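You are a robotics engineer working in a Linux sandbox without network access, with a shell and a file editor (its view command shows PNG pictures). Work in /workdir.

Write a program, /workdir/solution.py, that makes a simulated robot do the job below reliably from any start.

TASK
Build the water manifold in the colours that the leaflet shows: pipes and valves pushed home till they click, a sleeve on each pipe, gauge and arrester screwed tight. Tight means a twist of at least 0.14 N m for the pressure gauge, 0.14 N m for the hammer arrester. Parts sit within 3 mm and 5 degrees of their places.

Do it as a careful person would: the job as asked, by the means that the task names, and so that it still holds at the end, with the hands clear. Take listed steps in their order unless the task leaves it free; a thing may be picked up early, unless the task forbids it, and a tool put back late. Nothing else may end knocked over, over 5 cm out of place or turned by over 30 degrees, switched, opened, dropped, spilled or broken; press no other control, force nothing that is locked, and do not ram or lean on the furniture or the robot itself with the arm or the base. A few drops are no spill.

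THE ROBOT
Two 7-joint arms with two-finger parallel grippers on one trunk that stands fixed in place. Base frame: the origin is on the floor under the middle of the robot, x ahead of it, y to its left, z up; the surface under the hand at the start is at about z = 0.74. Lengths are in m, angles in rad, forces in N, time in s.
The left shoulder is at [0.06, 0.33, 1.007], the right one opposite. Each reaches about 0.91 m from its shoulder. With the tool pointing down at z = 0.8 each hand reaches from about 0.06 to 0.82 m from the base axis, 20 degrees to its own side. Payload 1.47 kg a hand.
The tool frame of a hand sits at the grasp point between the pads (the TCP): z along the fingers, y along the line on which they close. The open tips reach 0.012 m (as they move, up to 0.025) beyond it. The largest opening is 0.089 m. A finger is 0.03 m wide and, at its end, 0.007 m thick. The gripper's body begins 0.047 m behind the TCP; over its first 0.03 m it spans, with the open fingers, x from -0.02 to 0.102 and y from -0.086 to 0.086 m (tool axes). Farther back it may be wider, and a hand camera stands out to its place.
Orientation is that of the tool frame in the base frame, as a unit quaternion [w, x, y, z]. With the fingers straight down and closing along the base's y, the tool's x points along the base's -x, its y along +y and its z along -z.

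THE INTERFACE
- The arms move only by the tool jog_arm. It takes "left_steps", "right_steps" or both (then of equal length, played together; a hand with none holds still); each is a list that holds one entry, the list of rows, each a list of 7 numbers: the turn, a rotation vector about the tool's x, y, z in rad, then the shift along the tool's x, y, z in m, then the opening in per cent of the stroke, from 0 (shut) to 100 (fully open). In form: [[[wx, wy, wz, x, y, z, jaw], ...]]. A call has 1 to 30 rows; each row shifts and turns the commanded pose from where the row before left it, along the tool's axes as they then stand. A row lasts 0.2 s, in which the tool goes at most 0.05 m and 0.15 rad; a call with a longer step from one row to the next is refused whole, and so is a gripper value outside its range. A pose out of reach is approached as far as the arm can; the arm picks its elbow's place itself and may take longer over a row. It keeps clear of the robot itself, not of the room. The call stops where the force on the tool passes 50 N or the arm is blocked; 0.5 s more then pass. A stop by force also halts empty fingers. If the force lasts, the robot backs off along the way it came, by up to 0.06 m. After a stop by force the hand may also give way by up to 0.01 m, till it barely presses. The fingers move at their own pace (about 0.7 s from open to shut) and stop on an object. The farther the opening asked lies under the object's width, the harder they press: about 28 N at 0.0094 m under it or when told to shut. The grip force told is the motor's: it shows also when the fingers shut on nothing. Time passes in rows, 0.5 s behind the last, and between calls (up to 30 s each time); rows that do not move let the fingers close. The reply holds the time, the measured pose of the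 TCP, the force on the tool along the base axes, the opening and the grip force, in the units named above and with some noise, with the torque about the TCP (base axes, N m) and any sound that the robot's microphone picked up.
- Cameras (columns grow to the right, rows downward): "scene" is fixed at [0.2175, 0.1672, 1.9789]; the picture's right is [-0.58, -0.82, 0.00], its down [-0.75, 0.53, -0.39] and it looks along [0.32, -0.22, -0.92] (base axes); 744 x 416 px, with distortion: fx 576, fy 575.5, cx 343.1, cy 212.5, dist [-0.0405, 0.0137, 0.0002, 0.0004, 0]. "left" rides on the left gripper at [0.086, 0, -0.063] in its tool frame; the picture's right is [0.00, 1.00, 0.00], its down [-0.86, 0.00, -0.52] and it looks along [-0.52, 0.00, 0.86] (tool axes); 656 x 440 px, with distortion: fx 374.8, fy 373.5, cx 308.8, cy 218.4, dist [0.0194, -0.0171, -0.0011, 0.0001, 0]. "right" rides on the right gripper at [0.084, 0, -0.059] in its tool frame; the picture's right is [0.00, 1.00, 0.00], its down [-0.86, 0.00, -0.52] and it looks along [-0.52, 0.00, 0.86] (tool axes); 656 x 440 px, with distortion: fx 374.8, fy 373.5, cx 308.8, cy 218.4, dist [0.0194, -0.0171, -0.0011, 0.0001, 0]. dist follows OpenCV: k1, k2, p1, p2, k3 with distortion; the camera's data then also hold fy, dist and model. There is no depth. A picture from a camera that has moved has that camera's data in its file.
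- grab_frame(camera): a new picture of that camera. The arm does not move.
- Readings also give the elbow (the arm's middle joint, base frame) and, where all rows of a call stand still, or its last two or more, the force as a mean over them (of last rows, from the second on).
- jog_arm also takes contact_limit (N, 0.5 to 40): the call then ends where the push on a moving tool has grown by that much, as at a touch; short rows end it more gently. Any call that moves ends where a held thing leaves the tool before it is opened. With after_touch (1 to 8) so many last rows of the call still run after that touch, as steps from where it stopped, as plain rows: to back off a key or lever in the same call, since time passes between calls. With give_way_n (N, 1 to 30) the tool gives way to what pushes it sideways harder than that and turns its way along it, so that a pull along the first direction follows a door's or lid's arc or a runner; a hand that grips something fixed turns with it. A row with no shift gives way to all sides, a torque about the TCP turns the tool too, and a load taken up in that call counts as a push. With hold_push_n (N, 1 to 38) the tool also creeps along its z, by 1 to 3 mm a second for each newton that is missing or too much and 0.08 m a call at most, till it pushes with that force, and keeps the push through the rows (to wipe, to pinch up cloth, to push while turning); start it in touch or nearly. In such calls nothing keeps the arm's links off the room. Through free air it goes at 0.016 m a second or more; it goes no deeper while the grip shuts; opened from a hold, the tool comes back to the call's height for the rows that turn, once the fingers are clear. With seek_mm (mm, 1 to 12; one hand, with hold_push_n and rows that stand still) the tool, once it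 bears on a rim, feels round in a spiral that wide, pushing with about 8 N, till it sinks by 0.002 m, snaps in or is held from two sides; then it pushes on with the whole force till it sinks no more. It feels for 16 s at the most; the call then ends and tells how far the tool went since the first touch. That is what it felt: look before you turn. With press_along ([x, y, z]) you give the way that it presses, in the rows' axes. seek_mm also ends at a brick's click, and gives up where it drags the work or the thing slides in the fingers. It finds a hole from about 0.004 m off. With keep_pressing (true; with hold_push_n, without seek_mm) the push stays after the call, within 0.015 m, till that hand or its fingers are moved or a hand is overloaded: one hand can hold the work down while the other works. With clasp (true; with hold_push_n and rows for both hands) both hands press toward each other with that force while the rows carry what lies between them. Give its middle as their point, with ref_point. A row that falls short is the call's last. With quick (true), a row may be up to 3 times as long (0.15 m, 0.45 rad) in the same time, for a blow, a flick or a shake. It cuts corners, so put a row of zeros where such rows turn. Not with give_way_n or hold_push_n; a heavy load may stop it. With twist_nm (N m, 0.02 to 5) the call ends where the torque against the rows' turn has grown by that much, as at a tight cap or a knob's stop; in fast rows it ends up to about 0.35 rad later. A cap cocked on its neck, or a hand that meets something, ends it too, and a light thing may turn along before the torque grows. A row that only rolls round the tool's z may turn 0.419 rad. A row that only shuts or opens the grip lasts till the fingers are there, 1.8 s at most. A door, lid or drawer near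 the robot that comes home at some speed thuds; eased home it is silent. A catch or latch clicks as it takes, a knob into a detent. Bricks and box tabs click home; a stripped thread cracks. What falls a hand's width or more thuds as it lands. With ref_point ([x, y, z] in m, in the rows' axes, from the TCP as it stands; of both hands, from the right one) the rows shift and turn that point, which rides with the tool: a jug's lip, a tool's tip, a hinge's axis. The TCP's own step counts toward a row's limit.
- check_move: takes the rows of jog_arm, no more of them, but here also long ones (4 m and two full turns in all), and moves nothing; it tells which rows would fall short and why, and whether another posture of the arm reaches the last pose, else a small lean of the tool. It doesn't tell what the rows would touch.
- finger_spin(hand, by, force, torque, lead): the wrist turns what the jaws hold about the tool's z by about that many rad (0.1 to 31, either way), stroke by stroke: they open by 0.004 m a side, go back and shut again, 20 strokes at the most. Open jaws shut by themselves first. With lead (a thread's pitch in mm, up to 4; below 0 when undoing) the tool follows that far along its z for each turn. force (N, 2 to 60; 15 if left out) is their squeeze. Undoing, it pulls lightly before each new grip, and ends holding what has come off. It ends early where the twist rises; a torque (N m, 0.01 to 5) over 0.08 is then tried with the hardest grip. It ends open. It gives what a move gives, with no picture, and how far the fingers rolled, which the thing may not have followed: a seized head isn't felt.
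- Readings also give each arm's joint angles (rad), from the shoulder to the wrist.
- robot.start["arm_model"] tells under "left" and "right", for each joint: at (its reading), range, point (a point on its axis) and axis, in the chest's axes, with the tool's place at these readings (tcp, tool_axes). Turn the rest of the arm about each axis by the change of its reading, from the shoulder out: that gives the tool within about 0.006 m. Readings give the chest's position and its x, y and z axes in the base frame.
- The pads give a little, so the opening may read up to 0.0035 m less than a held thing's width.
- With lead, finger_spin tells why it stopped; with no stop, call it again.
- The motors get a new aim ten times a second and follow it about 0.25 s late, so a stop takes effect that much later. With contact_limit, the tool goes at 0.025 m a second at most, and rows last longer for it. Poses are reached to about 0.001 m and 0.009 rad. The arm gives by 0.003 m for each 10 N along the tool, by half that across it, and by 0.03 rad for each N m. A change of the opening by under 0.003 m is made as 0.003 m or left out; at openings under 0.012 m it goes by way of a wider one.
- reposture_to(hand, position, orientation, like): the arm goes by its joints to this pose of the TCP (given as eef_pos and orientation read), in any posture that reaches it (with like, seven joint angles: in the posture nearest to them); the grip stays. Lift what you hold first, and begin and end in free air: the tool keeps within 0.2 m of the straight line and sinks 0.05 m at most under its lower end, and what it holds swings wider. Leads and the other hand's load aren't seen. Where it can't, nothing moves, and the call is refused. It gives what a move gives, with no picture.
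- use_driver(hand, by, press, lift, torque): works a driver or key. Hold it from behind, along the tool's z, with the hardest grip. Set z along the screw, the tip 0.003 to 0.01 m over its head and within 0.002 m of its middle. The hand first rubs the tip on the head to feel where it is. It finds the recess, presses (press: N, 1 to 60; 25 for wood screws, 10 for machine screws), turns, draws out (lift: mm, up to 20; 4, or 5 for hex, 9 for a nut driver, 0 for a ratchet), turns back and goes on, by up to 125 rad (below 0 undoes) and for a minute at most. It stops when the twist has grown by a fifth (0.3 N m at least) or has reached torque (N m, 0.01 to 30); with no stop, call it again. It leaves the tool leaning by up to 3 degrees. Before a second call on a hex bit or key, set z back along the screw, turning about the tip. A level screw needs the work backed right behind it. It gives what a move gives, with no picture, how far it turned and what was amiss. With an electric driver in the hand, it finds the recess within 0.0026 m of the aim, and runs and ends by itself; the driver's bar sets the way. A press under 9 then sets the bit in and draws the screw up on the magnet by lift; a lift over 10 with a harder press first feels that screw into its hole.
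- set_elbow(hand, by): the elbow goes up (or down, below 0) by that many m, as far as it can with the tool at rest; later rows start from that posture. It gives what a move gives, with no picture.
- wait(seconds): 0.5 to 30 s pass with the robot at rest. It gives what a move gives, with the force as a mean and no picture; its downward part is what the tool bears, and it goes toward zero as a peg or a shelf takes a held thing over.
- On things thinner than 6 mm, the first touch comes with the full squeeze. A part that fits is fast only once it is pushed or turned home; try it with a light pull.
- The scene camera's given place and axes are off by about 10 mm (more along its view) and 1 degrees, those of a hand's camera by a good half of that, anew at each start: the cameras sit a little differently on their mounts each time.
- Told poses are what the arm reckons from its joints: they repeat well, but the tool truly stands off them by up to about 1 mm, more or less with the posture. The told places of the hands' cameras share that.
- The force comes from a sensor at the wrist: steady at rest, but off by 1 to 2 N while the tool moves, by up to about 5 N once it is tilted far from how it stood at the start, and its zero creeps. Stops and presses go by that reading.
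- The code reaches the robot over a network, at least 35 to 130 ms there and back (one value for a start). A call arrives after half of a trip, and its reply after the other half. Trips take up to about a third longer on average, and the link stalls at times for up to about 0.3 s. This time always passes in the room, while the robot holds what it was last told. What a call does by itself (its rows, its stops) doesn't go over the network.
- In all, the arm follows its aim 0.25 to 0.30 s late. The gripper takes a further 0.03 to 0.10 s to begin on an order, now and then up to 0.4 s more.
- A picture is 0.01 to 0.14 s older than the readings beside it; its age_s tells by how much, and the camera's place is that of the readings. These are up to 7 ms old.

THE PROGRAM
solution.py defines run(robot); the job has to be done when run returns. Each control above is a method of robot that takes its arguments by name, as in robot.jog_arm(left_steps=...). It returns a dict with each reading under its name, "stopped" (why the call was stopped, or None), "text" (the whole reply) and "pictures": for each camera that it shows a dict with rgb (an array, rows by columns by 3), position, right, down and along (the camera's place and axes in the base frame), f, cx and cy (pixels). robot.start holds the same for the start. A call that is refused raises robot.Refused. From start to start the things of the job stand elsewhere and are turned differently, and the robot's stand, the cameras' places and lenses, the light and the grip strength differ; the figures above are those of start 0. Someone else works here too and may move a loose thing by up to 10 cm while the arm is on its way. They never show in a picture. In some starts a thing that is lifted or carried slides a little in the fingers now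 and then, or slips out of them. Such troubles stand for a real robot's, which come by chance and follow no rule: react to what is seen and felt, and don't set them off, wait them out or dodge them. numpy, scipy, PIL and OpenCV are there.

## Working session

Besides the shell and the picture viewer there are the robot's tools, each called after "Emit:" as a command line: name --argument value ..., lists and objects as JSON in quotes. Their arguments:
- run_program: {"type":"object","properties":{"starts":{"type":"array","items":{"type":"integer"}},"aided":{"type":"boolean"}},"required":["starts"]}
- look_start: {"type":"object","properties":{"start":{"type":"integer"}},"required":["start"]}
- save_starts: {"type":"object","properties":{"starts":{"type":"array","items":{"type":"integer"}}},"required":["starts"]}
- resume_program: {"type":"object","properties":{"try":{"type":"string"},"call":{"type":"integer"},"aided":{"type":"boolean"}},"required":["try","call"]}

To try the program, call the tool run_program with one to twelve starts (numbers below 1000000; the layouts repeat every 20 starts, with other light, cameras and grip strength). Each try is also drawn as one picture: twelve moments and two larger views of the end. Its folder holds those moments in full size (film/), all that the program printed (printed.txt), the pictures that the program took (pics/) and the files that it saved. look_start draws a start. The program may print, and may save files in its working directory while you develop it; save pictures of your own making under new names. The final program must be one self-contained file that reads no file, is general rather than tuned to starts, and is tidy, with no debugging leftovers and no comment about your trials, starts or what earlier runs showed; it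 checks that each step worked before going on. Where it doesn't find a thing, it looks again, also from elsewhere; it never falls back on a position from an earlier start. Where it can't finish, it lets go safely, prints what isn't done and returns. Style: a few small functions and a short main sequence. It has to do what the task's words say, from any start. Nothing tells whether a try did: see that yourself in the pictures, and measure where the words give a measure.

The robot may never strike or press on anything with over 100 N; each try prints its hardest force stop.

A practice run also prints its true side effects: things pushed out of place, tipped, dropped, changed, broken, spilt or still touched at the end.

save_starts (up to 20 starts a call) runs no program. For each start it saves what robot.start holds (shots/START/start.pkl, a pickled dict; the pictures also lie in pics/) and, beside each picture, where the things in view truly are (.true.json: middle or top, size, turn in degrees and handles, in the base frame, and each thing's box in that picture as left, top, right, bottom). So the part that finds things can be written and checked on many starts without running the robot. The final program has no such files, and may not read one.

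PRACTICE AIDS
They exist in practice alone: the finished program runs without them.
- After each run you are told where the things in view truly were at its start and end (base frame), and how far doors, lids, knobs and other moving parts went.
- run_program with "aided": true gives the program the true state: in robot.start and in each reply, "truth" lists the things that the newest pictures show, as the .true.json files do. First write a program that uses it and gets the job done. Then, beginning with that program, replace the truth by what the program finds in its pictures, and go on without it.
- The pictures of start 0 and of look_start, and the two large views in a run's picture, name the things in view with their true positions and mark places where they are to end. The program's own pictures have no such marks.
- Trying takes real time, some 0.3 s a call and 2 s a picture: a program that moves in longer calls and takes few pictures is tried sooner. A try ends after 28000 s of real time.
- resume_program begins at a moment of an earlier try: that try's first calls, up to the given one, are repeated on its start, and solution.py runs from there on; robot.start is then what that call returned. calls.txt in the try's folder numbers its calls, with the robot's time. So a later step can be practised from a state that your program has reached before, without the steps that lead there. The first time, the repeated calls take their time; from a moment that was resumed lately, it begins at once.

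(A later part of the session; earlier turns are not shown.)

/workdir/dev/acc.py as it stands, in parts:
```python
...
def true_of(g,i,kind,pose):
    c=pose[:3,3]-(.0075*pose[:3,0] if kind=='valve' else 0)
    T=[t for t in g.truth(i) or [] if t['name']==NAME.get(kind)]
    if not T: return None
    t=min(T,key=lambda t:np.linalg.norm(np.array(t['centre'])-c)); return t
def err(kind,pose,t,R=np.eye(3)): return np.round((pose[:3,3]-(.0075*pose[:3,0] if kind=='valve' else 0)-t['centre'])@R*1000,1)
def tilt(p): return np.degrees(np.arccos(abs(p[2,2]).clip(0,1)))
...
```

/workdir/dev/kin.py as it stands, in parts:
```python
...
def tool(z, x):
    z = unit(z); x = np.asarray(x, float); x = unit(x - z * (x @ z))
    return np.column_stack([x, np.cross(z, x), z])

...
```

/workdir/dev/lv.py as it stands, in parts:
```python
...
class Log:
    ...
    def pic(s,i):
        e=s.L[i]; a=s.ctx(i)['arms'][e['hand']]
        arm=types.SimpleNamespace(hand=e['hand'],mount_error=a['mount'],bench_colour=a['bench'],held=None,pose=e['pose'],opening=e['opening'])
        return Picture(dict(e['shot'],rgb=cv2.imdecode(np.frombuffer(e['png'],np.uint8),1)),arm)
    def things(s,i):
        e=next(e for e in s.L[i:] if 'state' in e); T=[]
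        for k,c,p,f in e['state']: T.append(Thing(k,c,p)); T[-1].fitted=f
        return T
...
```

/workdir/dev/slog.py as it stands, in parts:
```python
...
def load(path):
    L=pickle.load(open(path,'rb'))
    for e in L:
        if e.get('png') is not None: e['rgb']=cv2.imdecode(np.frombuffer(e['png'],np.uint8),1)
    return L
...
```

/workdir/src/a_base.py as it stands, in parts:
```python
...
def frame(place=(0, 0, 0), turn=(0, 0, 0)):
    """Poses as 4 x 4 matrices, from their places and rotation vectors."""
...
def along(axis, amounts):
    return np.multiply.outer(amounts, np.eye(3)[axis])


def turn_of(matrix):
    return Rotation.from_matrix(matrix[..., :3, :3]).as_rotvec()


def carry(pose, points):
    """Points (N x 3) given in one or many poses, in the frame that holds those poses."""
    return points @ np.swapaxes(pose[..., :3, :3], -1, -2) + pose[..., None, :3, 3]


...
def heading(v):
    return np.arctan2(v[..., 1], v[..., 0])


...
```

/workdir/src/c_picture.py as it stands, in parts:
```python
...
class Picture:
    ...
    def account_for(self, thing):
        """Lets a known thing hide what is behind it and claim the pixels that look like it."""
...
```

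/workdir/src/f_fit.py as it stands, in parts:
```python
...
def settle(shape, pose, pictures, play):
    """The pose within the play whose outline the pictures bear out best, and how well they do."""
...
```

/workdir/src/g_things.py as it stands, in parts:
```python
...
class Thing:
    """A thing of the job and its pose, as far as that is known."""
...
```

```bash
cd /workdir/dev; cat > x.py <<'EOF'
from acc import *
np.set_printoptions(precision=1,suppress=True,linewidth=220)
N=pickle.load(open('/workdir/tmp/cal12.pkl','rb')); E=[]
for k in (0,9):
    g=Log(12,k)
    for i,e in enumerate(g.L):
        if e['what']=='in' and e['name']=='confirm':
            j=next(j for j in range(i,len(g.L)) if g.L[j]['what']=='pic'); p=g.pic(j); p.arm.mount_error=N[k,p.arm.hand]
            T=[Thing(a,b,c) for a,b,c,d in e['state']]; U=g.things(j)
            n=[n for n,(a,b) in enumerate(zip(T,U)) if a.pose is not None and (b.pose is None or np.any(a.pose!=b.pose))]
            if not n: continue
            t=T[n[0]]; tr=true_of(g,j,t.kind,t.pose); R=frame(turn=along(2,heading(p.tool[:3,0])))[:3,:3]
            for o in T[2:3]: p.account_for(o)
            pose,s=settle(t.shape,t.pose,[p],np.diag([.0025,.0025,0,0,0,.05*(abs(t.pose[2,2])<.9 or t.kind=='valve')]))
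            print(k,j,p.arm.hand[0],t,f"tilt {tilt(t.pose):.0f} s={s:.2f}",*((err(t.kind,t.pose,tr,R),err(t.kind,pose,tr,R)) if tr else ('change',(pose-t.pose)[:3,3]@R*1e3)))
EOF
OMP_NUM_THREADS=1 python3 x.py
```

```text
0 91 l gauge tilt 0 s=0.90 change [-0.8 -1.   0. ]
0 186 r gauge tilt 52 s=0.76 change [ 0.2 -0.2  0. ]
0 212 r gauge tilt 0 s=0.89 change [-2.7  0.2  0. ]
0 227 r gauge tilt 0 s=0.90 change [1.2 1.5 0. ]
0 264 r gauge tilt 0 s=0.88 change [0.5 3.6 0. ]
0 283 l arrester tilt 90 s=0.53 change [-0.7  0.   0. ]
0 312 l arrester tilt 0 s=0.60 change [-0.1 -0.7  0. ]
0 329 r arrester tilt 0 s=0.66 change [-1.2  0.5  0. ]
0 366 r arrester tilt 0 s=0.27 change [5. 0. 0.]
0 443 l arrester tilt 0 s=0.09 change [-1.  -2.8  0. ]
0 512 l arrester tilt 0 s=0.11 change [-2.2 -1.4  0. ]
0 590 l arrester tilt 90 s=0.32 change [-1.3 -2.5  0. ]
0 676 l arrester tilt 90 s=0.31 change [1.4 3.7 0. ]
0 691 l arrester tilt 90 s=0.29 change [ 1.9 -1.6  0. ]
0 782 l red pipe tilt 0 s=0.82 [-0.9 -0.5  0.2] [-1.2 -2.   0.2]
0 824 l red pipe tilt 0 s=0.69 [ 0. -2.  0.] [-2.1 -0.2  0. ]
0 845 r red pipe tilt 0 s=0.89 [ 0.5 -0.1  0.2] [0.2 1.1 0.2]
0 892 r red pipe tilt 0 s=0.24 [-53.1 -29.3   0. ] [-49.1 -27.5   0. ]
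0 971 l white sleeve tilt 0 s=0.85 [-1.   1.8  0.1] [-0.4 -0.   0.1]
0 998 l white sleeve tilt 0 s=0.95 [-15.2   0.8   0.1] [-1.8 -0.7  0.1]
0 1298 r red pipe tilt 0 s=0.81 [-0.9  0.5  0.2] [-1.8  0.9  0.2]
0 1345 r red pipe tilt 0 s=0.15 [ -33.5 -118.5    0. ] [ -32.8 -115.6    0. ]
0 1427 r red pipe tilt 90 s=0.56 [ 2.5  0.7 -4. ] [ 1.   1.4 -4. ]
0 1455 r red pipe tilt 90 s=0.67 [-1.7  1.4  0.1] [-1.   1.4  0.1]
0 1472 r red pipe tilt 90 s=0.73 [-1.4  0.9  0.1] [-2.   1.1  0.1]
0 1520 r red pipe tilt 0 s=0.65 [-1.5  3.3  0. ] [-0.6  0.9  0. ]
0 1539 l blue pipe tilt 0 s=0.80 [-1.3  0.4  0.2] [-1.8 -0.5  0.2]
0 1584 l blue pipe tilt 0 s=0.12 [-18.5   1.5 -14. ] [-18.5  -0.  -14. ]
0 2174 r blue pipe tilt 0 s=0.82 [ 0.6 -0.1  0.2] [-0.3  1.4  0.2]
0 2220 r blue pipe tilt 0 s=0.16 [-26.8 -54.1  -1. ] [-25.7 -53.4  -1. ]
0 2967 r blue pipe tilt 0 s=0.84 [-0.5  1.1  0.2] [-1.9  1.3  0.2]
0 3013 r blue pipe tilt 0 s=0.15 [-89.1  23.    0. ] [-88.2  23.5   0. ]
0 3418 r blue pipe tilt 90 s=0.25 [ 32.8  33.5 -87. ] [ 30.4  34.2 -87. ]
0 3696 r white sleeve tilt 0 s=0.87 [-1.3  0.3  0.1] [-1.   0.5  0.1]
0 3733 r white sleeve tilt 0 s=-0.04 [-14.3  -1.2   0.1] [-19.8  -0.    0.1]
0 3745 r white sleeve tilt 0 s=0.90 [-1.   1.4  0.1] [-0.6  1.5  0.1]
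0 3840 l white sleeve tilt 90 s=0.78 [-1.4 -0.5  0.5] [-1.5  0.3  0.5]
0 3888 l white sleeve tilt 90 s=0.04 [-21.   -0.6   1.5] [-21.1   0.7   1.5]
0 3901 l white sleeve tilt 90 s=0.48 [-3.9  0.7  1.5] [-3.2 -0.1  1.5]
0 3986 r white sleeve tilt 0 s=0.91 [-0.3  1.   0.1] [-0.3  1.2  0.1]
0 4028 r white sleeve tilt 0 s=0.92 change [ 4.3 -3.2  0. ]
0 4040 r white sleeve tilt 0 s=0.91 change [0.4 0.2 0. ]
0 4082 r white sleeve tilt 0 s=0.90 [-8.9  5.4  0.1] [-1.4  1.3  0.1]
0 4094 r white sleeve tilt 0 s=0.87 [-1.3 -1.4  0.1] [-0.8 -0.6  0.1]
9 89 r red valve tilt 90 s=0.58 [  35.2 -253.9    0. ] [  30.7 -255.3    0. ]
9 106 r red valve tilt 90 s=0.53 [  27.5 -255.     0. ] [  28.9 -255.7    0. ]
9 127 r red valve tilt 90 s=0.61 [-26.8 255.4   0. ] [-33.5 255.6   0. ]
9 145 l red valve tilt 90 s=0.65 [-2.2 -0.2  0. ] [-0.8 -1.9  0. ]
9 177 l red valve tilt 89 s=0.63 [ 0.5 -1.5  0.3] [ 0.1 -1.4  0.3]
9 192 r red valve tilt 89 s=0.63 [109.2 -72.6   0.3] [108.  -71.1   0.3]
9 220 r red valve tilt 0 s=0.80 [143.6 330.1  24.1] [142.5 328.8  24.1]
9 241 l gauge tilt 0 s=0.84 change [-0.6  0.3  0. ]
9 324 l gauge tilt 90 s=0.27 change [-1.9  5.1  0. ]
9 427 r gauge tilt 90 s=0.03 change [ 0.7 -2.4  0. ]
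9 514 r gauge tilt 90 s=-0.02 change [-2.6 -0.4  0. ]
9 545 l red pipe tilt 0 s=0.85 [4.2 1.4 0.2] [-0.4  0.9  0.2]
9 591 l red pipe tilt 0 s=0.13 [  66.  -130.2   53. ] [  65.7 -129.3   53. ]
9 674 l red pipe tilt 90 s=0.68 [-0.7 -2.6  0. ] [ 0.3 -1.3  0. ]
9 720 l red pipe tilt 0 s=0.47 [ 0.7 -1.9  0. ] [-2.2 -1.1  0. ]
9 739 l red pipe tilt 0 s=0.87 [-0.1 -0.2  0.2] [ 0.1 -1.   0.2]
9 780 l red pipe tilt 0 s=0.71 [ 0.3 -2.   0. ] [ 0.1 -1.6  0. ]
9 799 l red pipe tilt 0 s=0.81 [0.3 0.2 0.2] [-0.8 -0.   0.2]
9 876 l red pipe tilt 0 s=0.81 [-1.2 -0.8  0.2] [-1.2  0.4  0.2]
9 923 l red pipe tilt 0 s=0.35 [ -7.  -60.8   0. ] [-13.  -55.2   0. ]
9 1010 l red pipe tilt 90 s=0.71 [-3.5 -0.8  0. ] [-0.7 -1.2  0. ]
9 1037 l red pipe tilt 90 s=0.69 [-2.   0.8  0.1] [-1.2 -1.3  0.1]
9 1055 l red pipe tilt 90 s=0.71 [-0.5 -1.9  0.1] [-1.3 -1.3  0.1]
9 1099 l red pipe tilt 0 s=0.65 [-1.4 -0.5  0.2] [-1.  -0.1  0.2]
9 1112 l red pipe tilt 0 s=0.77 [-1.2 -1.8  0.2] [-0.6 -0.8  0.2]
9 1159 l red pipe tilt 0 s=0.62 [ 0.3 -1.7  0. ] [ 0.5 -1.3  0. ]
9 1179 l blue pipe tilt 0 s=0.79 [ 1.2 -0.5  0.2] [ 0.5 -1.   0.2]
9 1225 l blue pipe tilt 0 s=0.16 [-88.2 -24.8   0. ] [-88.1 -25.5   0. ]
9 1303 r orange sleeve tilt 0 s=0.88 [-0.2  1.4  0.1] [-1.5 -1.6  0.1]
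9 1328 r orange sleeve tilt 0 s=0.91 [-1.2 -0.7  0.1] [-0.5 -0.9  0.1]
9 1345 l yellow sleeve tilt 0 s=0.91 [ 0.2 -1.1  0.1] [ 1.1 -1.3  0.1]
9 1435 l yellow sleeve tilt 0 s=0.92 [ 0.1 -1.   0.1] [ 0.9 -1.2  0.1]
9 1519 l yellow sleeve tilt 0 s=0.91 [-1.  -0.4  0.1] [-0.2 -0.7  0.1]
9 1605 l blue pipe tilt 0 s=0.83 [ 0.7 -0.6  0.2] [ 0.6 -1.7  0.2]
9 1644 l blue pipe tilt 0 s=0.65 [-1.  -1.7  0. ] [-0.8 -1.3  0. ]
9 1663 l blue pipe tilt 0 s=0.80 [2.8 0.1 0.2] [-1.4 -0.5  0.2]
9 1708 l blue pipe tilt 0 s=0.14 [ 51.9 -32.1   0. ] [ 52.5 -32.6   0. ]
9 2142 l white sleeve tilt 0 s=0.95 [-1.9 -1.8  0.1] [-1.3 -1.2  0.1]
9 2186 l white sleeve tilt 0 s=0.78 [-2.  -0.6  0. ] [-1.6 -0.6  0. ]
9 2333 l white sleeve tilt 90 s=0.06 [ 131.1 -116.5    1.5] [ 129.6 -116.4    1.5]
9 2494 l white sleeve tilt 90 s=0.06 [ 147.9 -100.9    1.5] [ 147.1 -101.4    1.5]
9 2579 l white sleeve tilt 90 s=0.05 [-168.6   61.4    1.5] [-167.4   60.2    1.5]
9 2659 l yellow sleeve tilt 0 s=0.92 [-0.5 -0.9  0.1] [ 0.7 -1.4  0.1]
9 2735 l yellow sleeve tilt 0 s=0.93 [-0.3 -1.   0.1] [ 0.9 -1.2  0.1]
9 2812 l yellow sleeve tilt 0 s=0.92 [-0.7 -0.9  0.1] [-0.1 -1.2  0.1]
9 2889 l yellow sleeve tilt 0 s=0.93 [-0.7 -1.   0.1] [ 0.6 -1.3  0.1]
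9 2961 l yellow sleeve tilt 0 s=0.91 [-0.1 -1.1  0.1] [ 1.3 -1.1  0.1]
9 3019 l yellow sleeve tilt 0 s=0.07 [-18.3   5.    0.1] [-21.2   5.7   0.1]
9 3100 l green sleeve tilt 0 s=0.90 [-1.1 -0.7  0.1] [-0.4 -0.6  0.1]
9 3132 l green sleeve tilt 0 s=0.47 [ 0.3 -1.8  0. ] [-0.  -1.8  0. ]
9 3857 l green sleeve tilt 0 s=0.92 [-1.4 -0.7  0.1] [-0.3 -0.5  0.1]
9 3887 l green sleeve tilt 0 s=0.47 [-1.  -2.1  0. ] [-0.2 -0.8  0. ]
```

```bash
cd /workdir/dev; cat > x.py <<'EOF'
from acc import *
np.set_printoptions(precision=1,suppress=True,linewidth=220)
N=pickle.load(open('/workdir/tmp/cal12.pkl','rb')); ims=[]
for k in (0,9):
    g=Log(12,k); last=-99
    for i,e in enumerate(g.L):
        if e['what']=='in' and e['name']=='measure_grip':
            if e['n']-last<10: continue
            last=e['n']
            j=next(j for j in range(i,len(g.L)) if g.L[j]['what']=='pic'); p=g.pic(j); p.arm.mount_error=N[k,p.arm.hand]
            A=e['arms'][p.arm.hand]; t=Thing(*e['state'][A['held']][:2]); t.pose=p.tool@np.linalg.inv(A['grip']); tr=true_of(g,j,t.kind,t.pose); R=p.tool[:3,:3]
            x,y,z=R.T; lever=t.pose[:3,3]-carry(p.tool,along(2,[.016]))[0]; out=[]
            for sx,sz,sw in ((.0015,.0015,.025),(.0015,.001,.01)):
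                play=np.array([[*sx*x,0,0,0],[*.0004*y,0,0,0],[*sz*z,0,0,0],[*sw*np.cross(y,lever),*sw*y],[0,0,0,*.1*(t.kind=='valve')*t.pose[:3,2]],np.zeros(6)])
                pose,s=settle(t.shape,t.pose,[p],play)
                out+=[f"| s={s:.2f} sw {np.degrees(turn_of(pose@np.linalg.inv(t.pose))@y):.1f}",err(t.kind,pose,tr,R) if tr else (pose-t.pose)[:3,3]@R*1e3]
            print(k,j,p.arm.hand[0],t,f"tilt {tilt(t.pose):.0f}",*((tr['tilt'],err(t.kind,t.pose,tr,R)) if tr else ('change',)),*out)
EOF
OMP_NUM_THREADS=1 python3 x.py
```

```text
0 199 r gauge tilt 0 change | s=0.73 sw -0.5 [0.3 0.2 0.8] | s=0.72 sw -0.3 [0.7 0.1 0.4]
0 243 r gauge tilt 0 change | s=0.82 sw 0.3 [0.8 0.  0.5] | s=0.83 sw 0.1 [0.7 0.1 0.7]
0 299 l arrester tilt 0 change | s=0.65 sw -0.1 [ 1.7 -0.1 -0. ] | s=0.64 sw 0.1 [ 1.6 -0.1 -0. ]
0 344 r arrester tilt 0 change | s=0.45 sw 1.5 [ 2.6 -0.2  2.4] | s=0.37 sw 0.1 [-0.6  0.  -0.2]
0 799 l red pipe tilt 0 0 [-2.8  0.1 -0.7] | s=0.60 sw 0.4 [-3.3  0.2  0.6] | s=0.58 sw 0.2 [-2.9  0.2  0.2]
0 861 r red pipe tilt 0 0 [-1.7 -1.3 -0.5] | s=0.62 sw 0.3 [-1.  -1.1 -0.1] | s=0.60 sw 0.1 [-1.  -1.   0.2]
0 985 l white sleeve tilt 0 0 [0.  0.  2.5] | s=0.77 sw -1.1 [-1.6  0.4 -0.6] | s=0.75 sw -0.2 [-1.5  0.4 -0.4]
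0 1314 r red pipe tilt 0 0 [-1.7 -1.  -0.2] | s=0.56 sw 0.9 [-2.2 -0.9  0.2] | s=0.58 sw 0.0 [-1.5 -1.1 -0.1]
0 1442 r red pipe tilt 90 96 [-2.4 -0.8  3.3] | s=0.64 sw 0.1 [-2.5 -0.8  3.1] | s=0.64 sw -0.0 [-2.7 -0.8  3.4]
0 1488 r red pipe tilt 0 0 [ 1.5  0.7 -2.2] | s=0.57 sw 0.1 [-0.1  0.  -0.7] | s=0.55 sw -0.1 [ 0.1 -0.1 -0.9]
0 1554 l blue pipe tilt 0 0 [-2.7  0.5  0.2] | s=0.73 sw 0.7 [-2.7 -0.   1.2] | s=0.69 sw 0.4 [-2.5 -0.   1. ]
0 2189 r blue pipe tilt 0 0 [-2.5 -1.2  0.2] | s=0.63 sw 0.4 [-2.1 -1.1  1.8] | s=0.63 sw 0.1 [-1.4 -1.2  0.6]
0 2983 r blue pipe tilt 0 8 [ 0.5 -1.  -2.5] | s=0.53 sw -0.1 [ 3.9 -1.2  0.4] | s=0.41 sw -0.0 [-2.2 -0.8 -3.8]
0 3720 r white sleeve tilt 0 0 [-1.1 -0.9 -0.1] | s=0.69 sw 0.5 [-0.5 -0.3 -0.2] | s=0.69 sw 0.1 [-0.6 -0.3 -0.2]
0 3859 l white sleeve tilt 0 179 [-0.2  1.   0. ] | s=0.77 sw 1.1 [-0.3  1.6  0.7] | s=0.75 sw 0.5 [-0.1  1.7  0.4]
0 4001 r white sleeve tilt 0 180 [-1.  -0.9  0.6] | s=0.68 sw -0.4 [-1.  -0.8  1. ] | s=0.67 sw -0.0 [-0.3 -0.9  0.5]
0 4055 r white sleeve tilt 0 180 [-1.4 -1.4  0.2] | s=0.58 sw -0.2 [-1.4 -1.   0.8] | s=0.58 sw -0.1 [-1.4 -1.   0.9]
0 4108 r white sleeve tilt 0 180 [-1.1 -0.3 -0.6] | s=0.58 sw 0.2 [-1.4 -0.1 -0.3] | s=0.59 sw 0.0 [-1.5 -0.2 -0.2]
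9 164 l red valve tilt 90 87 [-12.7   0.3  -8.2] | s=0.11 sw -0.4 [-13.7   1.1  -6.7] | s=0.08 sw -0.3 [-12.5   0.8  -7.6]
9 207 r red valve tilt 0 1 [-3.5  0.8  3.8] | s=0.49 sw -0.2 [-4.2  1.3  4.7] | s=0.47 sw 0.4 [-3.6  1.   3.4]
9 561 l red pipe tilt 0 0 [-1.   0.1 -0.7] | s=0.59 sw 0.1 [-2.1  0.6  1. ] | s=0.55 sw -0.2 [-1.7  0.6  0.6]
9 690 l red pipe tilt 0 179 [ 0.2 -0.1 -0.4] | s=0.54 sw -0.0 [ 1.1  1.  -0.3] | s=0.53 sw 0.1 [ 1.   1.  -0.4]
9 755 l red pipe tilt 0 1 [-0.6  1.  -0.5] | s=0.61 sw 0.4 [-1.3  1.3  0.9] | s=0.59 sw 0.2 [-1.   1.3  0.6]
9 892 l red pipe tilt 0 0 [-2.2  1.2 -0.3] | s=0.58 sw 0.3 [-2.6  1.   1.8] | s=0.55 sw -0.1 [-1.7  0.9  0.9]
9 1024 l red pipe tilt 90 90 [-1.3 -0.1 -0.3] | s=0.56 sw -0.6 [-0.6  0.5 -0. ] | s=0.59 sw 0.0 [-0.8  0.7  0.6]
9 1071 l red pipe tilt 0 179 [-0.4 -0.1 -1. ] | s=0.53 sw 1.3 [ 1.1 -0.5  0.7] | s=0.52 sw 0.2 [ 1.8 -0.1 -0.2]
9 1129 l red pipe tilt 0 180 [-7.7  0.1 -0.3] | s=0.50 sw -0.5 [-5.5  0.7  3.5] | s=0.26 sw -0.3 [-9.1  0.7 -1.4]
9 1195 l blue pipe tilt 0 1 [-0.4 -0.3 -0.4] | s=0.68 sw 0.5 [-1.9  0.3  0.7] | s=0.64 sw -0.1 [-1.2  0.2 -0.2]
9 1315 r orange sleeve tilt 0 0 [-2.8  1.4 -0.2] | s=0.76 sw -0.8 [-0.4  1.9 -1.4] | s=0.76 sw -0.5 [-0.9  1.8 -1. ]
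9 1621 l blue pipe tilt 0 0 [-0.8  0.6  0.1] | s=0.58 sw 0.0 [-1.4  1.2  0.6] | s=0.57 sw 0.1 [-1.5  1.2  0.6]
9 1678 l blue pipe tilt 0 0 [-2.8  0.1 -0.7] | s=0.61 sw 0.6 [-2.   1.2  1.3] | s=0.55 sw -0.0 [-1.2  1.   0.3]
9 2157 l white sleeve tilt 0 0 [-1.6 -0.1 -0.9] | s=0.76 sw 0.1 [ 0.4  1.  -1.5] | s=0.74 sw -0.2 [-0.1  0.9 -1. ]
9 2978 l yellow sleeve tilt 0 0 [ 0.5 -0.  -0.1] | s=0.74 sw -0.3 [ 1.1  0.9 -0.5] | s=0.84 sw -0.2 [ 0.5  1.3 -0. ]
9 3006 l yellow sleeve tilt 0 32 [-16.4  -6.2  28.1] | s=0.12 sw 0.5 [-15.   -5.7  28.9] | s=0.11 sw 0.1 [-14.9  -5.8  28.7]
9 3117 l green sleeve tilt 0 0 [-1.6  0.5 -0.4] | s=0.77 sw -1.0 [-1.1  1.   0. ] | s=0.77 sw -0.3 [-0.7  1.  -0.3]
9 3872 l green sleeve tilt 0 0 [-0.5 -0.4  0.2] | s=0.80 sw -0.7 [-0.1  0.6  0.3] | s=0.81 sw -0.1 [0.  0.6 0.2]
```

```bash
cd /workdir; ls; wc -l src/*.py dev/*.py
```

```text
dev
pics
runs
shots
solution.py
src
start0
tmp
    84 src/a_base.py
   136 src/b_arm.py
   137 src/c_picture.py
    99 src/d_shape.py
   103 src/e_models.py
   113 src/f_fit.py
   106 src/g_things.py
   119 src/h_room.py
   131 src/i_plan.py
   157 src/j_skills.py
   193 src/k_job.py
    24 dev/acc.py
    78 dev/arm.py
    35 dev/base.py
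     4 dev/build.py
    56 dev/cal.py
    22 dev/cstat.py
    16 dev/det.py
    22 dev/dims.py
    34 dev/fake.py
    35 dev/fing.py
    54 dev/kin.py
    47 dev/kinsim.py
    49 dev/lv.py
     1 dev/model0.py
    14 dev/mont.py
    13 dev/orth.py
     8 dev/slog.py
    46 dev/sv.py
    54 dev/t_log.py
    26 dev/t_survey.py
    17 dev/x.py
  2033 total
```

```bash
cd /workdir; cat src/a_base.py src/b_arm.py src/c_picture.py
```

```text
"""Builds the water manifold shown on the leaflet.

The hand cameras are calibrated on the bench, and every thing is found by fitting its shape to
their pictures. Each part is then looked at again, taken, stood upright in a free spot where that
is needed, fitted and checked.
"""
import itertools
from collections import namedtuple
from functools import cache, cached_property, partial

import cv2
import numpy as np
from scipy.optimize import least_squares
from scipy.spatial.transform import Rotation

TABLE = 0.74
STROKE = 0.089
UP = np.array([0.0, 0.0, 1.0])
RAD = np.pi / 180

# Ranges of hue, saturation and brightness, in pictures that are balanced to a grey bench.
PALETTE = {
    "red": (-25, 15, 0.28, 2, 0.15, 3), "orange": (14, 32, 0.35, 2, 0.2, 3), "copper": (12, 30, 0.22, 2, 0.15, 3),
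    "brass": (34, 62, 0.33, 2, 0.12, 3), "yellow": (46, 70, 0.35, 2, 0.2, 3), "green": (95, 175, 0.18, 2, 0.1, 3),
    "blue": (205, 250, 0.32, 2, 0.15, 3), "white": (185, 260, 0.06, 0.3, 0.5, 3),
    "grey": (185, 260, 0.07, 0.35, 0.15, 3), "black": (-90, 450, -1, 0.35, -1, 0.5), "wood": (20, 52, 0.09, 0.45, 0.4, 3),
    "shade": (-90, 450, -1, 2, -1, 0.9)}
MATERIALS = [*PALETTE, "any"]


class Setback(Exception):
    """A step did not work out and has to be tried anew."""


# ---------------------------------------------------------------- geometry

def unit(v):
    v = np.asarray(v, float)
    return v / np.maximum(np.linalg.norm(v, axis=-1, keepdims=True), 1e-12)


def frame(place=(0, 0, 0), turn=(0, 0, 0)):
    """Poses as 4 x 4 matrices, from their places and rotation vectors."""
    place, turn = np.broadcast_arrays(np.asarray(place, float), np.asarray(turn, float))
    pose = np.tile(np.eye(4), (*place.shape[:-1], 1, 1))
    pose[..., :3, :3] = Rotation.from_rotvec(turn.reshape(-1, 3).copy()).as_matrix().reshape(*turn.shape, 3)
    pose[..., :3, 3] = place
    return pose


def along(axis, amounts):
    return np.multiply.outer(amounts, np.eye(3)[axis])


def turn_of(matrix):
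    return Rotation.from_matrix(matrix[..., :3, :3]).as_rotvec()


def carry(pose, points):
    """Points (N x 3) given in one or many poses, in the frame that holds those poses."""
    return points @ np.swapaxes(pose[..., :3, :3], -1, -2) + pose[..., None, :3, 3]


def raised(pose, height):
    return frame(along(2, height)) @ pose


def gap(a, b):
    return float(np.linalg.norm(a[:3, 3] - b[:3, 3]))


def heading(v):
    return np.arctan2(v[..., 1], v[..., 0])


def leaning(yaw, lean, place=(0, 0, 0)):
    """The tool pointing down, its camera toward yaw, then swung up toward yaw by lean."""
    return frame(place, along(2, yaw)) @ frame(turn=along(1, -lean)) @ frame(turn=(np.pi, 0, 0))


def finger_reach(opening):
    """How far the finger tips stand beyond the TCP: they swing on links."""
    return np.sqrt(0.055 ** 2 - (opening / 2 - 0.009) ** 2) - 0.0304


# ---------------------------------------------------------------- arms

class Chain:
    """The kinematics of one arm, for many postures at once."""
    EASY = np.array([0, 0, 0, 1.7, 0, 1.0, 0])
    PULL = np.array([0.0, 0.02, 0.3, 0.02, 0.08, 0.02, 0.05])

    def __init__(self, start, hand):
        model = start["arm_model"][hand]
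        chest = frame(start["chest position"], turn_of(np.transpose(start["chest axes"])))
        self.at, self.range = np.array(model["at"]), np.array(model["range"])
        self.points = carry(chest, np.array(model["point"]))
        self.axes = unit(np.array(model["axis"]) @ chest[:3, :3].T)
        self.tool = chest @ frame(model["tcp"], turn_of(np.transpose(model["tool_axes"])))
        self.cross = [np.cross(np.eye(3), axis) for axis in self.axes]
        self.sense = np.sign(self.axes[0, 2])

    def forward(self, joints):
        """The tool's poses, and a point on and the direction of every joint's axis."""
        link = np.tile(np.eye(4), (len(joints), 1, 1))
        points, axes = [], []
        for j, cross in enumerate(self.cross):
            points.append(link[:, :3, :3] @ self.points[j] + link[:, :3, 3])
            axes.append(link[:, :3, :3] @ self.axes[j])
            angle = (joints[:, j] - self.at[j])[:, None, None]
            link[:, :3, :3] = link[:, :3, :3] @ (np.eye(3) + np.sin(angle) * cross
                                                 + (1 - np.cos(angle)) * cross @ cross)
            link[:, :3, 3] = points[-1] - link[:, :3, :3] @ self.points[j]
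        return link @ self.tool, np.stack(points, 1), np.stack(axes, 1)

    def follow(self, poses, joints, rounds=20, ease=0):
        """The postures near `joints` that reach the poses, and which of them do."""
        for k in range(rounds):
            tool, points, axes = self.forward(joints)
            miss = np.hstack([poses[:, :3, 3] - tool[:, :3, 3],
                              0.25 * turn_of(poses[:, :3, :3] @ tool[:, :3, :3].transpose(0, 2, 1))])
            rates = np.concatenate([np.cross(axes, tool[:, None, :3, 3] - points), 0.25 * axes], 2)
            jacobian = rates.transpose(0, 2, 1)
            inverse = rates @ np.linalg.inv(jacobian @ rates + (2e-3 if k < rounds - 10 else 1e-4) * np.eye(6))
            drift = (k < ease) * 2 * self.PULL * (self.EASY - joints)
            step = drift + (inverse @ (miss[..., None] - jacobian @ drift[..., None]))[..., 0]
            step /= np.maximum(1, np.abs(step).max(1, keepdims=True) / 0.4)
            joints = np.clip(joints + step, self.range[:, 0] + 0.12, self.range[:, 1] - 0.12)
        return joints, np.linalg.norm(miss, axis=1) < 4e-4

    def solve(self, poses):
        """An elbow-up posture for each pose and its strain, which is infinite out of reach."""
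        away = poses[:, :3, 3] - 0.2 * poses[:, :3, 2] - self.points[0]
        bearing = np.arctan2(away[:, 1], away[:, 0])
        roll = bearing - np.arctan2(-poses[:, 0, 1], poses[:, 1, 1]) - np.pi
        guess = np.tile(self.EASY, (len(poses), 1))
        guess[:, 0] = self.sense * bearing
        guess[:, 6] = self.sense * ((roll + np.pi) % (2 * np.pi) - np.pi)
        joints, reached = self.follow(poses, guess, rounds=40, ease=25)
        return joints, np.where(reached, self.strain(joints), np.inf)

    def strain(self, joints):
        room = np.minimum(joints - self.range[:, 0], self.range[:, 1] - joints)
        return (((joints - self.EASY) ** 2 * self.PULL).sum(1) + 6 * (np.maximum(0, 0.6 - room) ** 2).sum(1)
                + 3 * np.maximum(0, 0.9 - joints[:, 3]) ** 2 + 3 * np.maximum(0, 0.4 - np.abs(joints[:, 5])) ** 2)


class Arm:
    """One arm with its hand and camera. It keeps the pose that was last commanded."""

    def __init__(self, robot, hand):
        self.robot, self.hand = robot, hand
        self.side = 1 if hand == "left" else -1
        self.chain = Chain(robot.start, hand)
        self.rest = self.chain.solve(leaning(0, 0.3, (0.33, 0.48 * self.side, 1.1))[None])[0][0]
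        self.mount_error, self.bench_colour = np.zeros(6), None
        self.held, self.grip, self.told = None, None, ""
        self.read(robot.start)
        self.aim, self.jaw = self.pose, self.opening

    def read(self, reply):
        w, x, y, z = reply[self.hand + "_orientation"]
        self.pose = frame(reply[self.hand + "_eef_pos"], Rotation.from_quat([x, y, z, w]).as_rotvec())
        self.joints = np.array(reply[self.hand + "_joint angles"])
        self.force = np.array(reply[self.hand + "_wrist_force"])
        self.opening = reply[self.hand + "_opening"]
        self.stopped = reply["stopped"]
        self.told += reply["text"]

    def call(self, control, **arguments):
        """Works a control of the robot and notices when a held part is gone."""
        try:
            self.read(getattr(self.robot, control)(**arguments))
        except self.robot.Refused as refusal:
            raise Setback(f"the robot refused: {refusal}")
        if self.held and self.opening < 0.006:
            self.aim, self.held.pose, self.held = self.pose, None, None
            raise Setback("it slipped out of the fingers")

    def jog(self, steps, **options):
        jaw = float(np.clip(100 * self.jaw / STROKE, 0, 100))
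        self.call("jog_arm", **{self.hand + "_steps": [[[*map(float, step), jaw] for step in steps]]}, **options)

    def move(self, goal, step=0.025, settle=0, **options):
        """Goes straight to the goal; tells whether it got there without a stop."""
        turn = turn_of(np.linalg.inv(self.aim) @ goal)
        count = int(max(1, np.ceil(gap(self.aim, goal) / step), np.ceil(np.linalg.norm(turn) / 0.1)))
        shift = self.aim[:3, :3].T @ (goal[:3, 3] - self.aim[:3, 3]) / count
        steps = [[*turn / count, *shift @ frame(turn=turn * k / count)[:3, :3]] for k in range(count)]
        steps += [np.zeros(6)] * settle
        for k in range(0, len(steps), 30):
            self.jog(steps[k:k + 30], **options)
            if self.stopped:
                break
        arrived = not self.stopped and gap(self.pose, goal) < 0.004
        self.aim = goal if arrived else self.pose
        return arrived

    def repose(self, joints):
        """Goes to a posture by a straight line in joint space."""
        goal = self.chain.forward(joints[None])[0][0]
        x, y, z, w = Rotation.from_matrix(goal[:3, :3]).as_quat().tolist()
        self.call("reposture_to", hand=self.hand, position=goal[:3, 3].tolist(), orientation=[w, x, y, z],
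                  like=joints.tolist())
        self.aim = self.pose if self.stopped else goal
        if self.stopped:
            raise Setback("the arm was stopped on its way")

    def push(self, force, rows=10, **options):
        """Presses straight down."""
        self.jog(np.zeros((rows, 6)), hold_push_n=force, press_along=(-self.pose[2, :3]).tolist(), **options)
        self.aim = raised(self.pose, -0.0003 * max(0, self.force[2]))

    def set_jaw(self, opening):
        self.jaw = opening
        self.jog([np.zeros(6)])

    def look(self):
        self.jog([np.zeros(6)])
        return Picture(self.robot.grab_frame(camera=self.hand)["pictures"][self.hand], self)


# ---------------------------------------------------------------- pictures

class Picture:
    """A hand camera's picture without distortion, and where it was taken from."""

    def __init__(self, shot, arm):
        self.arm, self.tool, self.opening, self.known = arm, arm.pose, arm.opening, []
        self.lens = np.array([[shot["f"], 0, shot["cx"]], [0, shot["fy"], shot["cy"]], [0, 0, 1]])
        self.rgb = cv2.undistort(shot["rgb"], self.lens, np.array(shot["dist"], float))
        self.told = frame(shot["position"], turn_of(np.transpose([shot["right"], shot["down"], shot["along"]])))

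    @property
    def camera(self):
        return self.told @ frame(self.arm.mount_error[:3], self.arm.mount_error[3:])

    def project(self, points):
        """The pixels of points in the base frame, and their depths."""
        camera = self.camera
        local = (points - camera[:3, 3]) @ (camera[:3, :3] @ self.lens.T)
        depth = np.maximum(local[..., 2], 1e-3)
        return local[..., :2] / depth[..., None], depth

    def rays(self, pixels):
        return unit(np.column_stack([pixels, np.ones(len(pixels))]) @ np.linalg.inv(self.lens).T)

    def on_plane(self, pixels, height):
        camera = self.camera
        rays = self.rays(pixels) @ camera[:3, :3].T
        return camera[:3, 3] + rays * ((height - camera[2, 3]) / np.minimum(rays[:, 2:], -0.05))

    @cached_property
    def evidence(self):
        """For each material, how much each pixel speaks for (up to 100) or against it."""
        colours = np.float32(cv2.GaussianBlur(np.float32(self.rgb), (0, 0), 0.6) / self.arm.bench_colour)
        hue, saturation, brightness = cv2.split(cv2.cvtColor(colours, cv2.COLOR_RGB2HSV))
        values = np.array([(hue + 45) % 360 - 45, saturation, brightness])
        maps = np.zeros((len(MATERIALS), *hue.shape), np.int8)
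        for layer, ranges in zip(maps, np.reshape([*PALETTE.values()], (-1, 3, 2, 1, 1))):
            inside = np.minimum(values - ranges[:, 0], ranges[:, 1] - values) * [[[30]], [[3000]], [[1200]]]
            layer[:] = np.clip(inside.min(0), -100, 100)
        blue, grey = maps[MATERIALS.index("blue")], maps[MATERIALS.index("grey")]
        blue[(blue < 0) & (grey > 0)] = 0
        return maps

    @cached_property
    def slopes(self):
        """For each pixel, how the colour changes there: a complex number of size up to 1, at twice the angle."""
        logs = cv2.GaussianBlur(np.log(np.float32(self.rgb) + 15), (0, 0), 1.1)
        change = cv2.Sobel(logs, -1, 1, 0) + 1j * cv2.Sobel(logs, -1, 0, 1)
        strength = (np.abs(change) ** 2).sum(2)
        return (change ** 2).sum(2) / (strength + 0.02 + 5 * np.median(strength))

    @cached_property
    def depth(self):
        """How far the view is free of the fingers and of the things that were accounted for."""
        depth = np.full(self.rgb.shape[:2], -1, np.float32)
        depth[3:-3, 3:-3] = 9
        for prism in finger_shape(self.opening).prisms:
            self.draw(prism, self.tool, depth)
        return depth

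    def draw(self, prism, pose, depth):
        """Enters a prism in the depth map; gives the pixels that it covers, with a margin."""
        pixels, depths = self.project(carry(pose, np.vstack([prism.low, prism.high])))
        mask = np.zeros(depth.shape, np.uint8)
        if depths.min() > 0.005:
            hull = cv2.convexHull(np.int32(np.round(pixels)))
            v, u = np.nonzero(cv2.fillConvexPoly(mask, hull, 1))
            rays, eye = self.rays(np.column_stack([u, v])), np.linalg.inv(pose) @ self.camera
            depth[v, u] = np.minimum(depth[v, u], prism.entry(eye[:3, 3], rays @ eye[:3, :3].T) * rays[:, 2])
            cv2.polylines(mask, [hull], True, 1, 7)
        return np.nonzero(mask)

    def account_for(self, thing):
        """Lets a known thing hide what is behind it and claim the pixels that look like it."""
        if thing.pose is not None and thing not in self.known:
            self.known.append(thing)
            claimed = np.zeros(self.depth.shape, bool)
            for prism in thing.shape.prisms:
                inside = self.draw(prism, thing.pose, self.depth)
                kin = [MATERIALS.index(name) for name in (prism.material, *["white"] * (prism.material == "blue"))]
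                claimed[inside] |= self.evidence[(kin, *np.array(inside)[..., None])].max(1) > -50
            self.evidence[:, claimed] = np.minimum(self.evidence[:, claimed], 0)

    def index(self, pixels):
        height, width = self.rgb.shape[:2]
        return (np.int32(np.clip(pixels[..., 1] + 0.5, 0, height - 1)),
                np.int32(np.clip(pixels[..., 0] + 0.5, 0, width - 1)))


def matched_rays(pictures):
    """Marks that show in two pictures: the two told camera poses and the two rays of each."""
    finder, marks, pairs = cv2.SIFT_create(contrastThreshold=0.008, enable_precise_upscale=True), [], []
    for picture in pictures:
        grey = cv2.cvtColor(picture.rgb, cv2.COLOR_RGB2GRAY)
        lit = cv2.erode(np.uint8(cv2.blur(grey, (7, 7)) > 0.4 * np.median(grey)), np.ones((9, 9)))
        spots, looks = finder.detectAndCompute(grey, lit)
        pixels = np.array([spot.pt for spot in spots])
        marks.append((picture, picture.rays(pixels), picture.on_plane(pixels, TABLE), looks))
    for (one, rays_a, spots_a, looks_a), (two, rays_b, spots_b, looks_b) in itertools.combinations(marks, 2):
        near = np.uint8(np.linalg.norm(spots_a[:, None] - spots_b, axis=2) < 0.05)
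        for match in cv2.BFMatcher().knnMatch(looks_a, looks_b, k=2, mask=near):
            if len(match) == 2 and match[0].distance < 0.7 * match[1].distance:
                pairs.append((one.told, two.told, rays_a[match[0].queryIdx], rays_b[match[0].trainIdx]))
    return [np.array(column) for column in zip(*pairs)]


def calibrate(arm, pictures):
    """Finds how the camera sits on its mount: rays to one mark must meet, and the finger tips be in their place."""
    arm.bench_colour = np.median(np.vstack([picture.rgb[:280:4, ::4] for picture in pictures]), axis=(0, 1))
    poses_a, poses_b, rays_a, rays_b = matched_rays(pictures)

    def misses(error, bench_weight=1):
        first, second = (poses @ frame(error[:3], error[3:]) for poses in (poses_a, poses_b))
        a, b = (first[:, :3, :3] @ rays_a[..., None])[..., 0], (second[:, :3, :3] @ rays_b[..., None])[..., 0]
        base, normal = second[:, :3, 3] - first[:, :3, 3], np.cross(a, b)
        sine = np.linalg.norm(normal, axis=1)
        height = first[:, 2, 3] + a[:, 2] * (np.cross(base, b) * normal).sum(1) / sine ** 2
        return 1000 * np.concatenate([(unit(normal) * base).sum(1), bench_weight * sine * (height - TABLE)])

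    def pivoted(turn):
        return np.append(told - frame(turn=turn)[:3, :3] @ seen, turn)

    solve = partial(least_squares, loss="cauchy", x_scale=0.01)
    for scale, bench_weight in ((3, 0), (1, 0), (1, 1), (0.4, 1)):
        arm.mount_error = solve(misses, arm.mount_error, f_scale=scale, args=(bench_weight,)).x
    told, seen = np.median([sight_fingers(picture) for picture in pictures], axis=0)
    arm.mount_error = pivoted(solve(lambda turn: misses(pivoted(turn)), arm.mount_error[3:], f_scale=0.4).x)


def sight_fingers(picture):
    """The point between the finger tips in the camera's axes: as the robot tells it, and as the picture shows it."""
    tool = settle(tip_shape(picture.opening), picture.tool, [picture], np.diag([0.002, 0.002, 0.001, 0, 0, 0]))[0]
    del picture.depth
    return [(np.linalg.inv(camera) @ pose)[:3, 3] for camera, pose in ((picture.told, picture.tool), (picture.camera, tool))]
```

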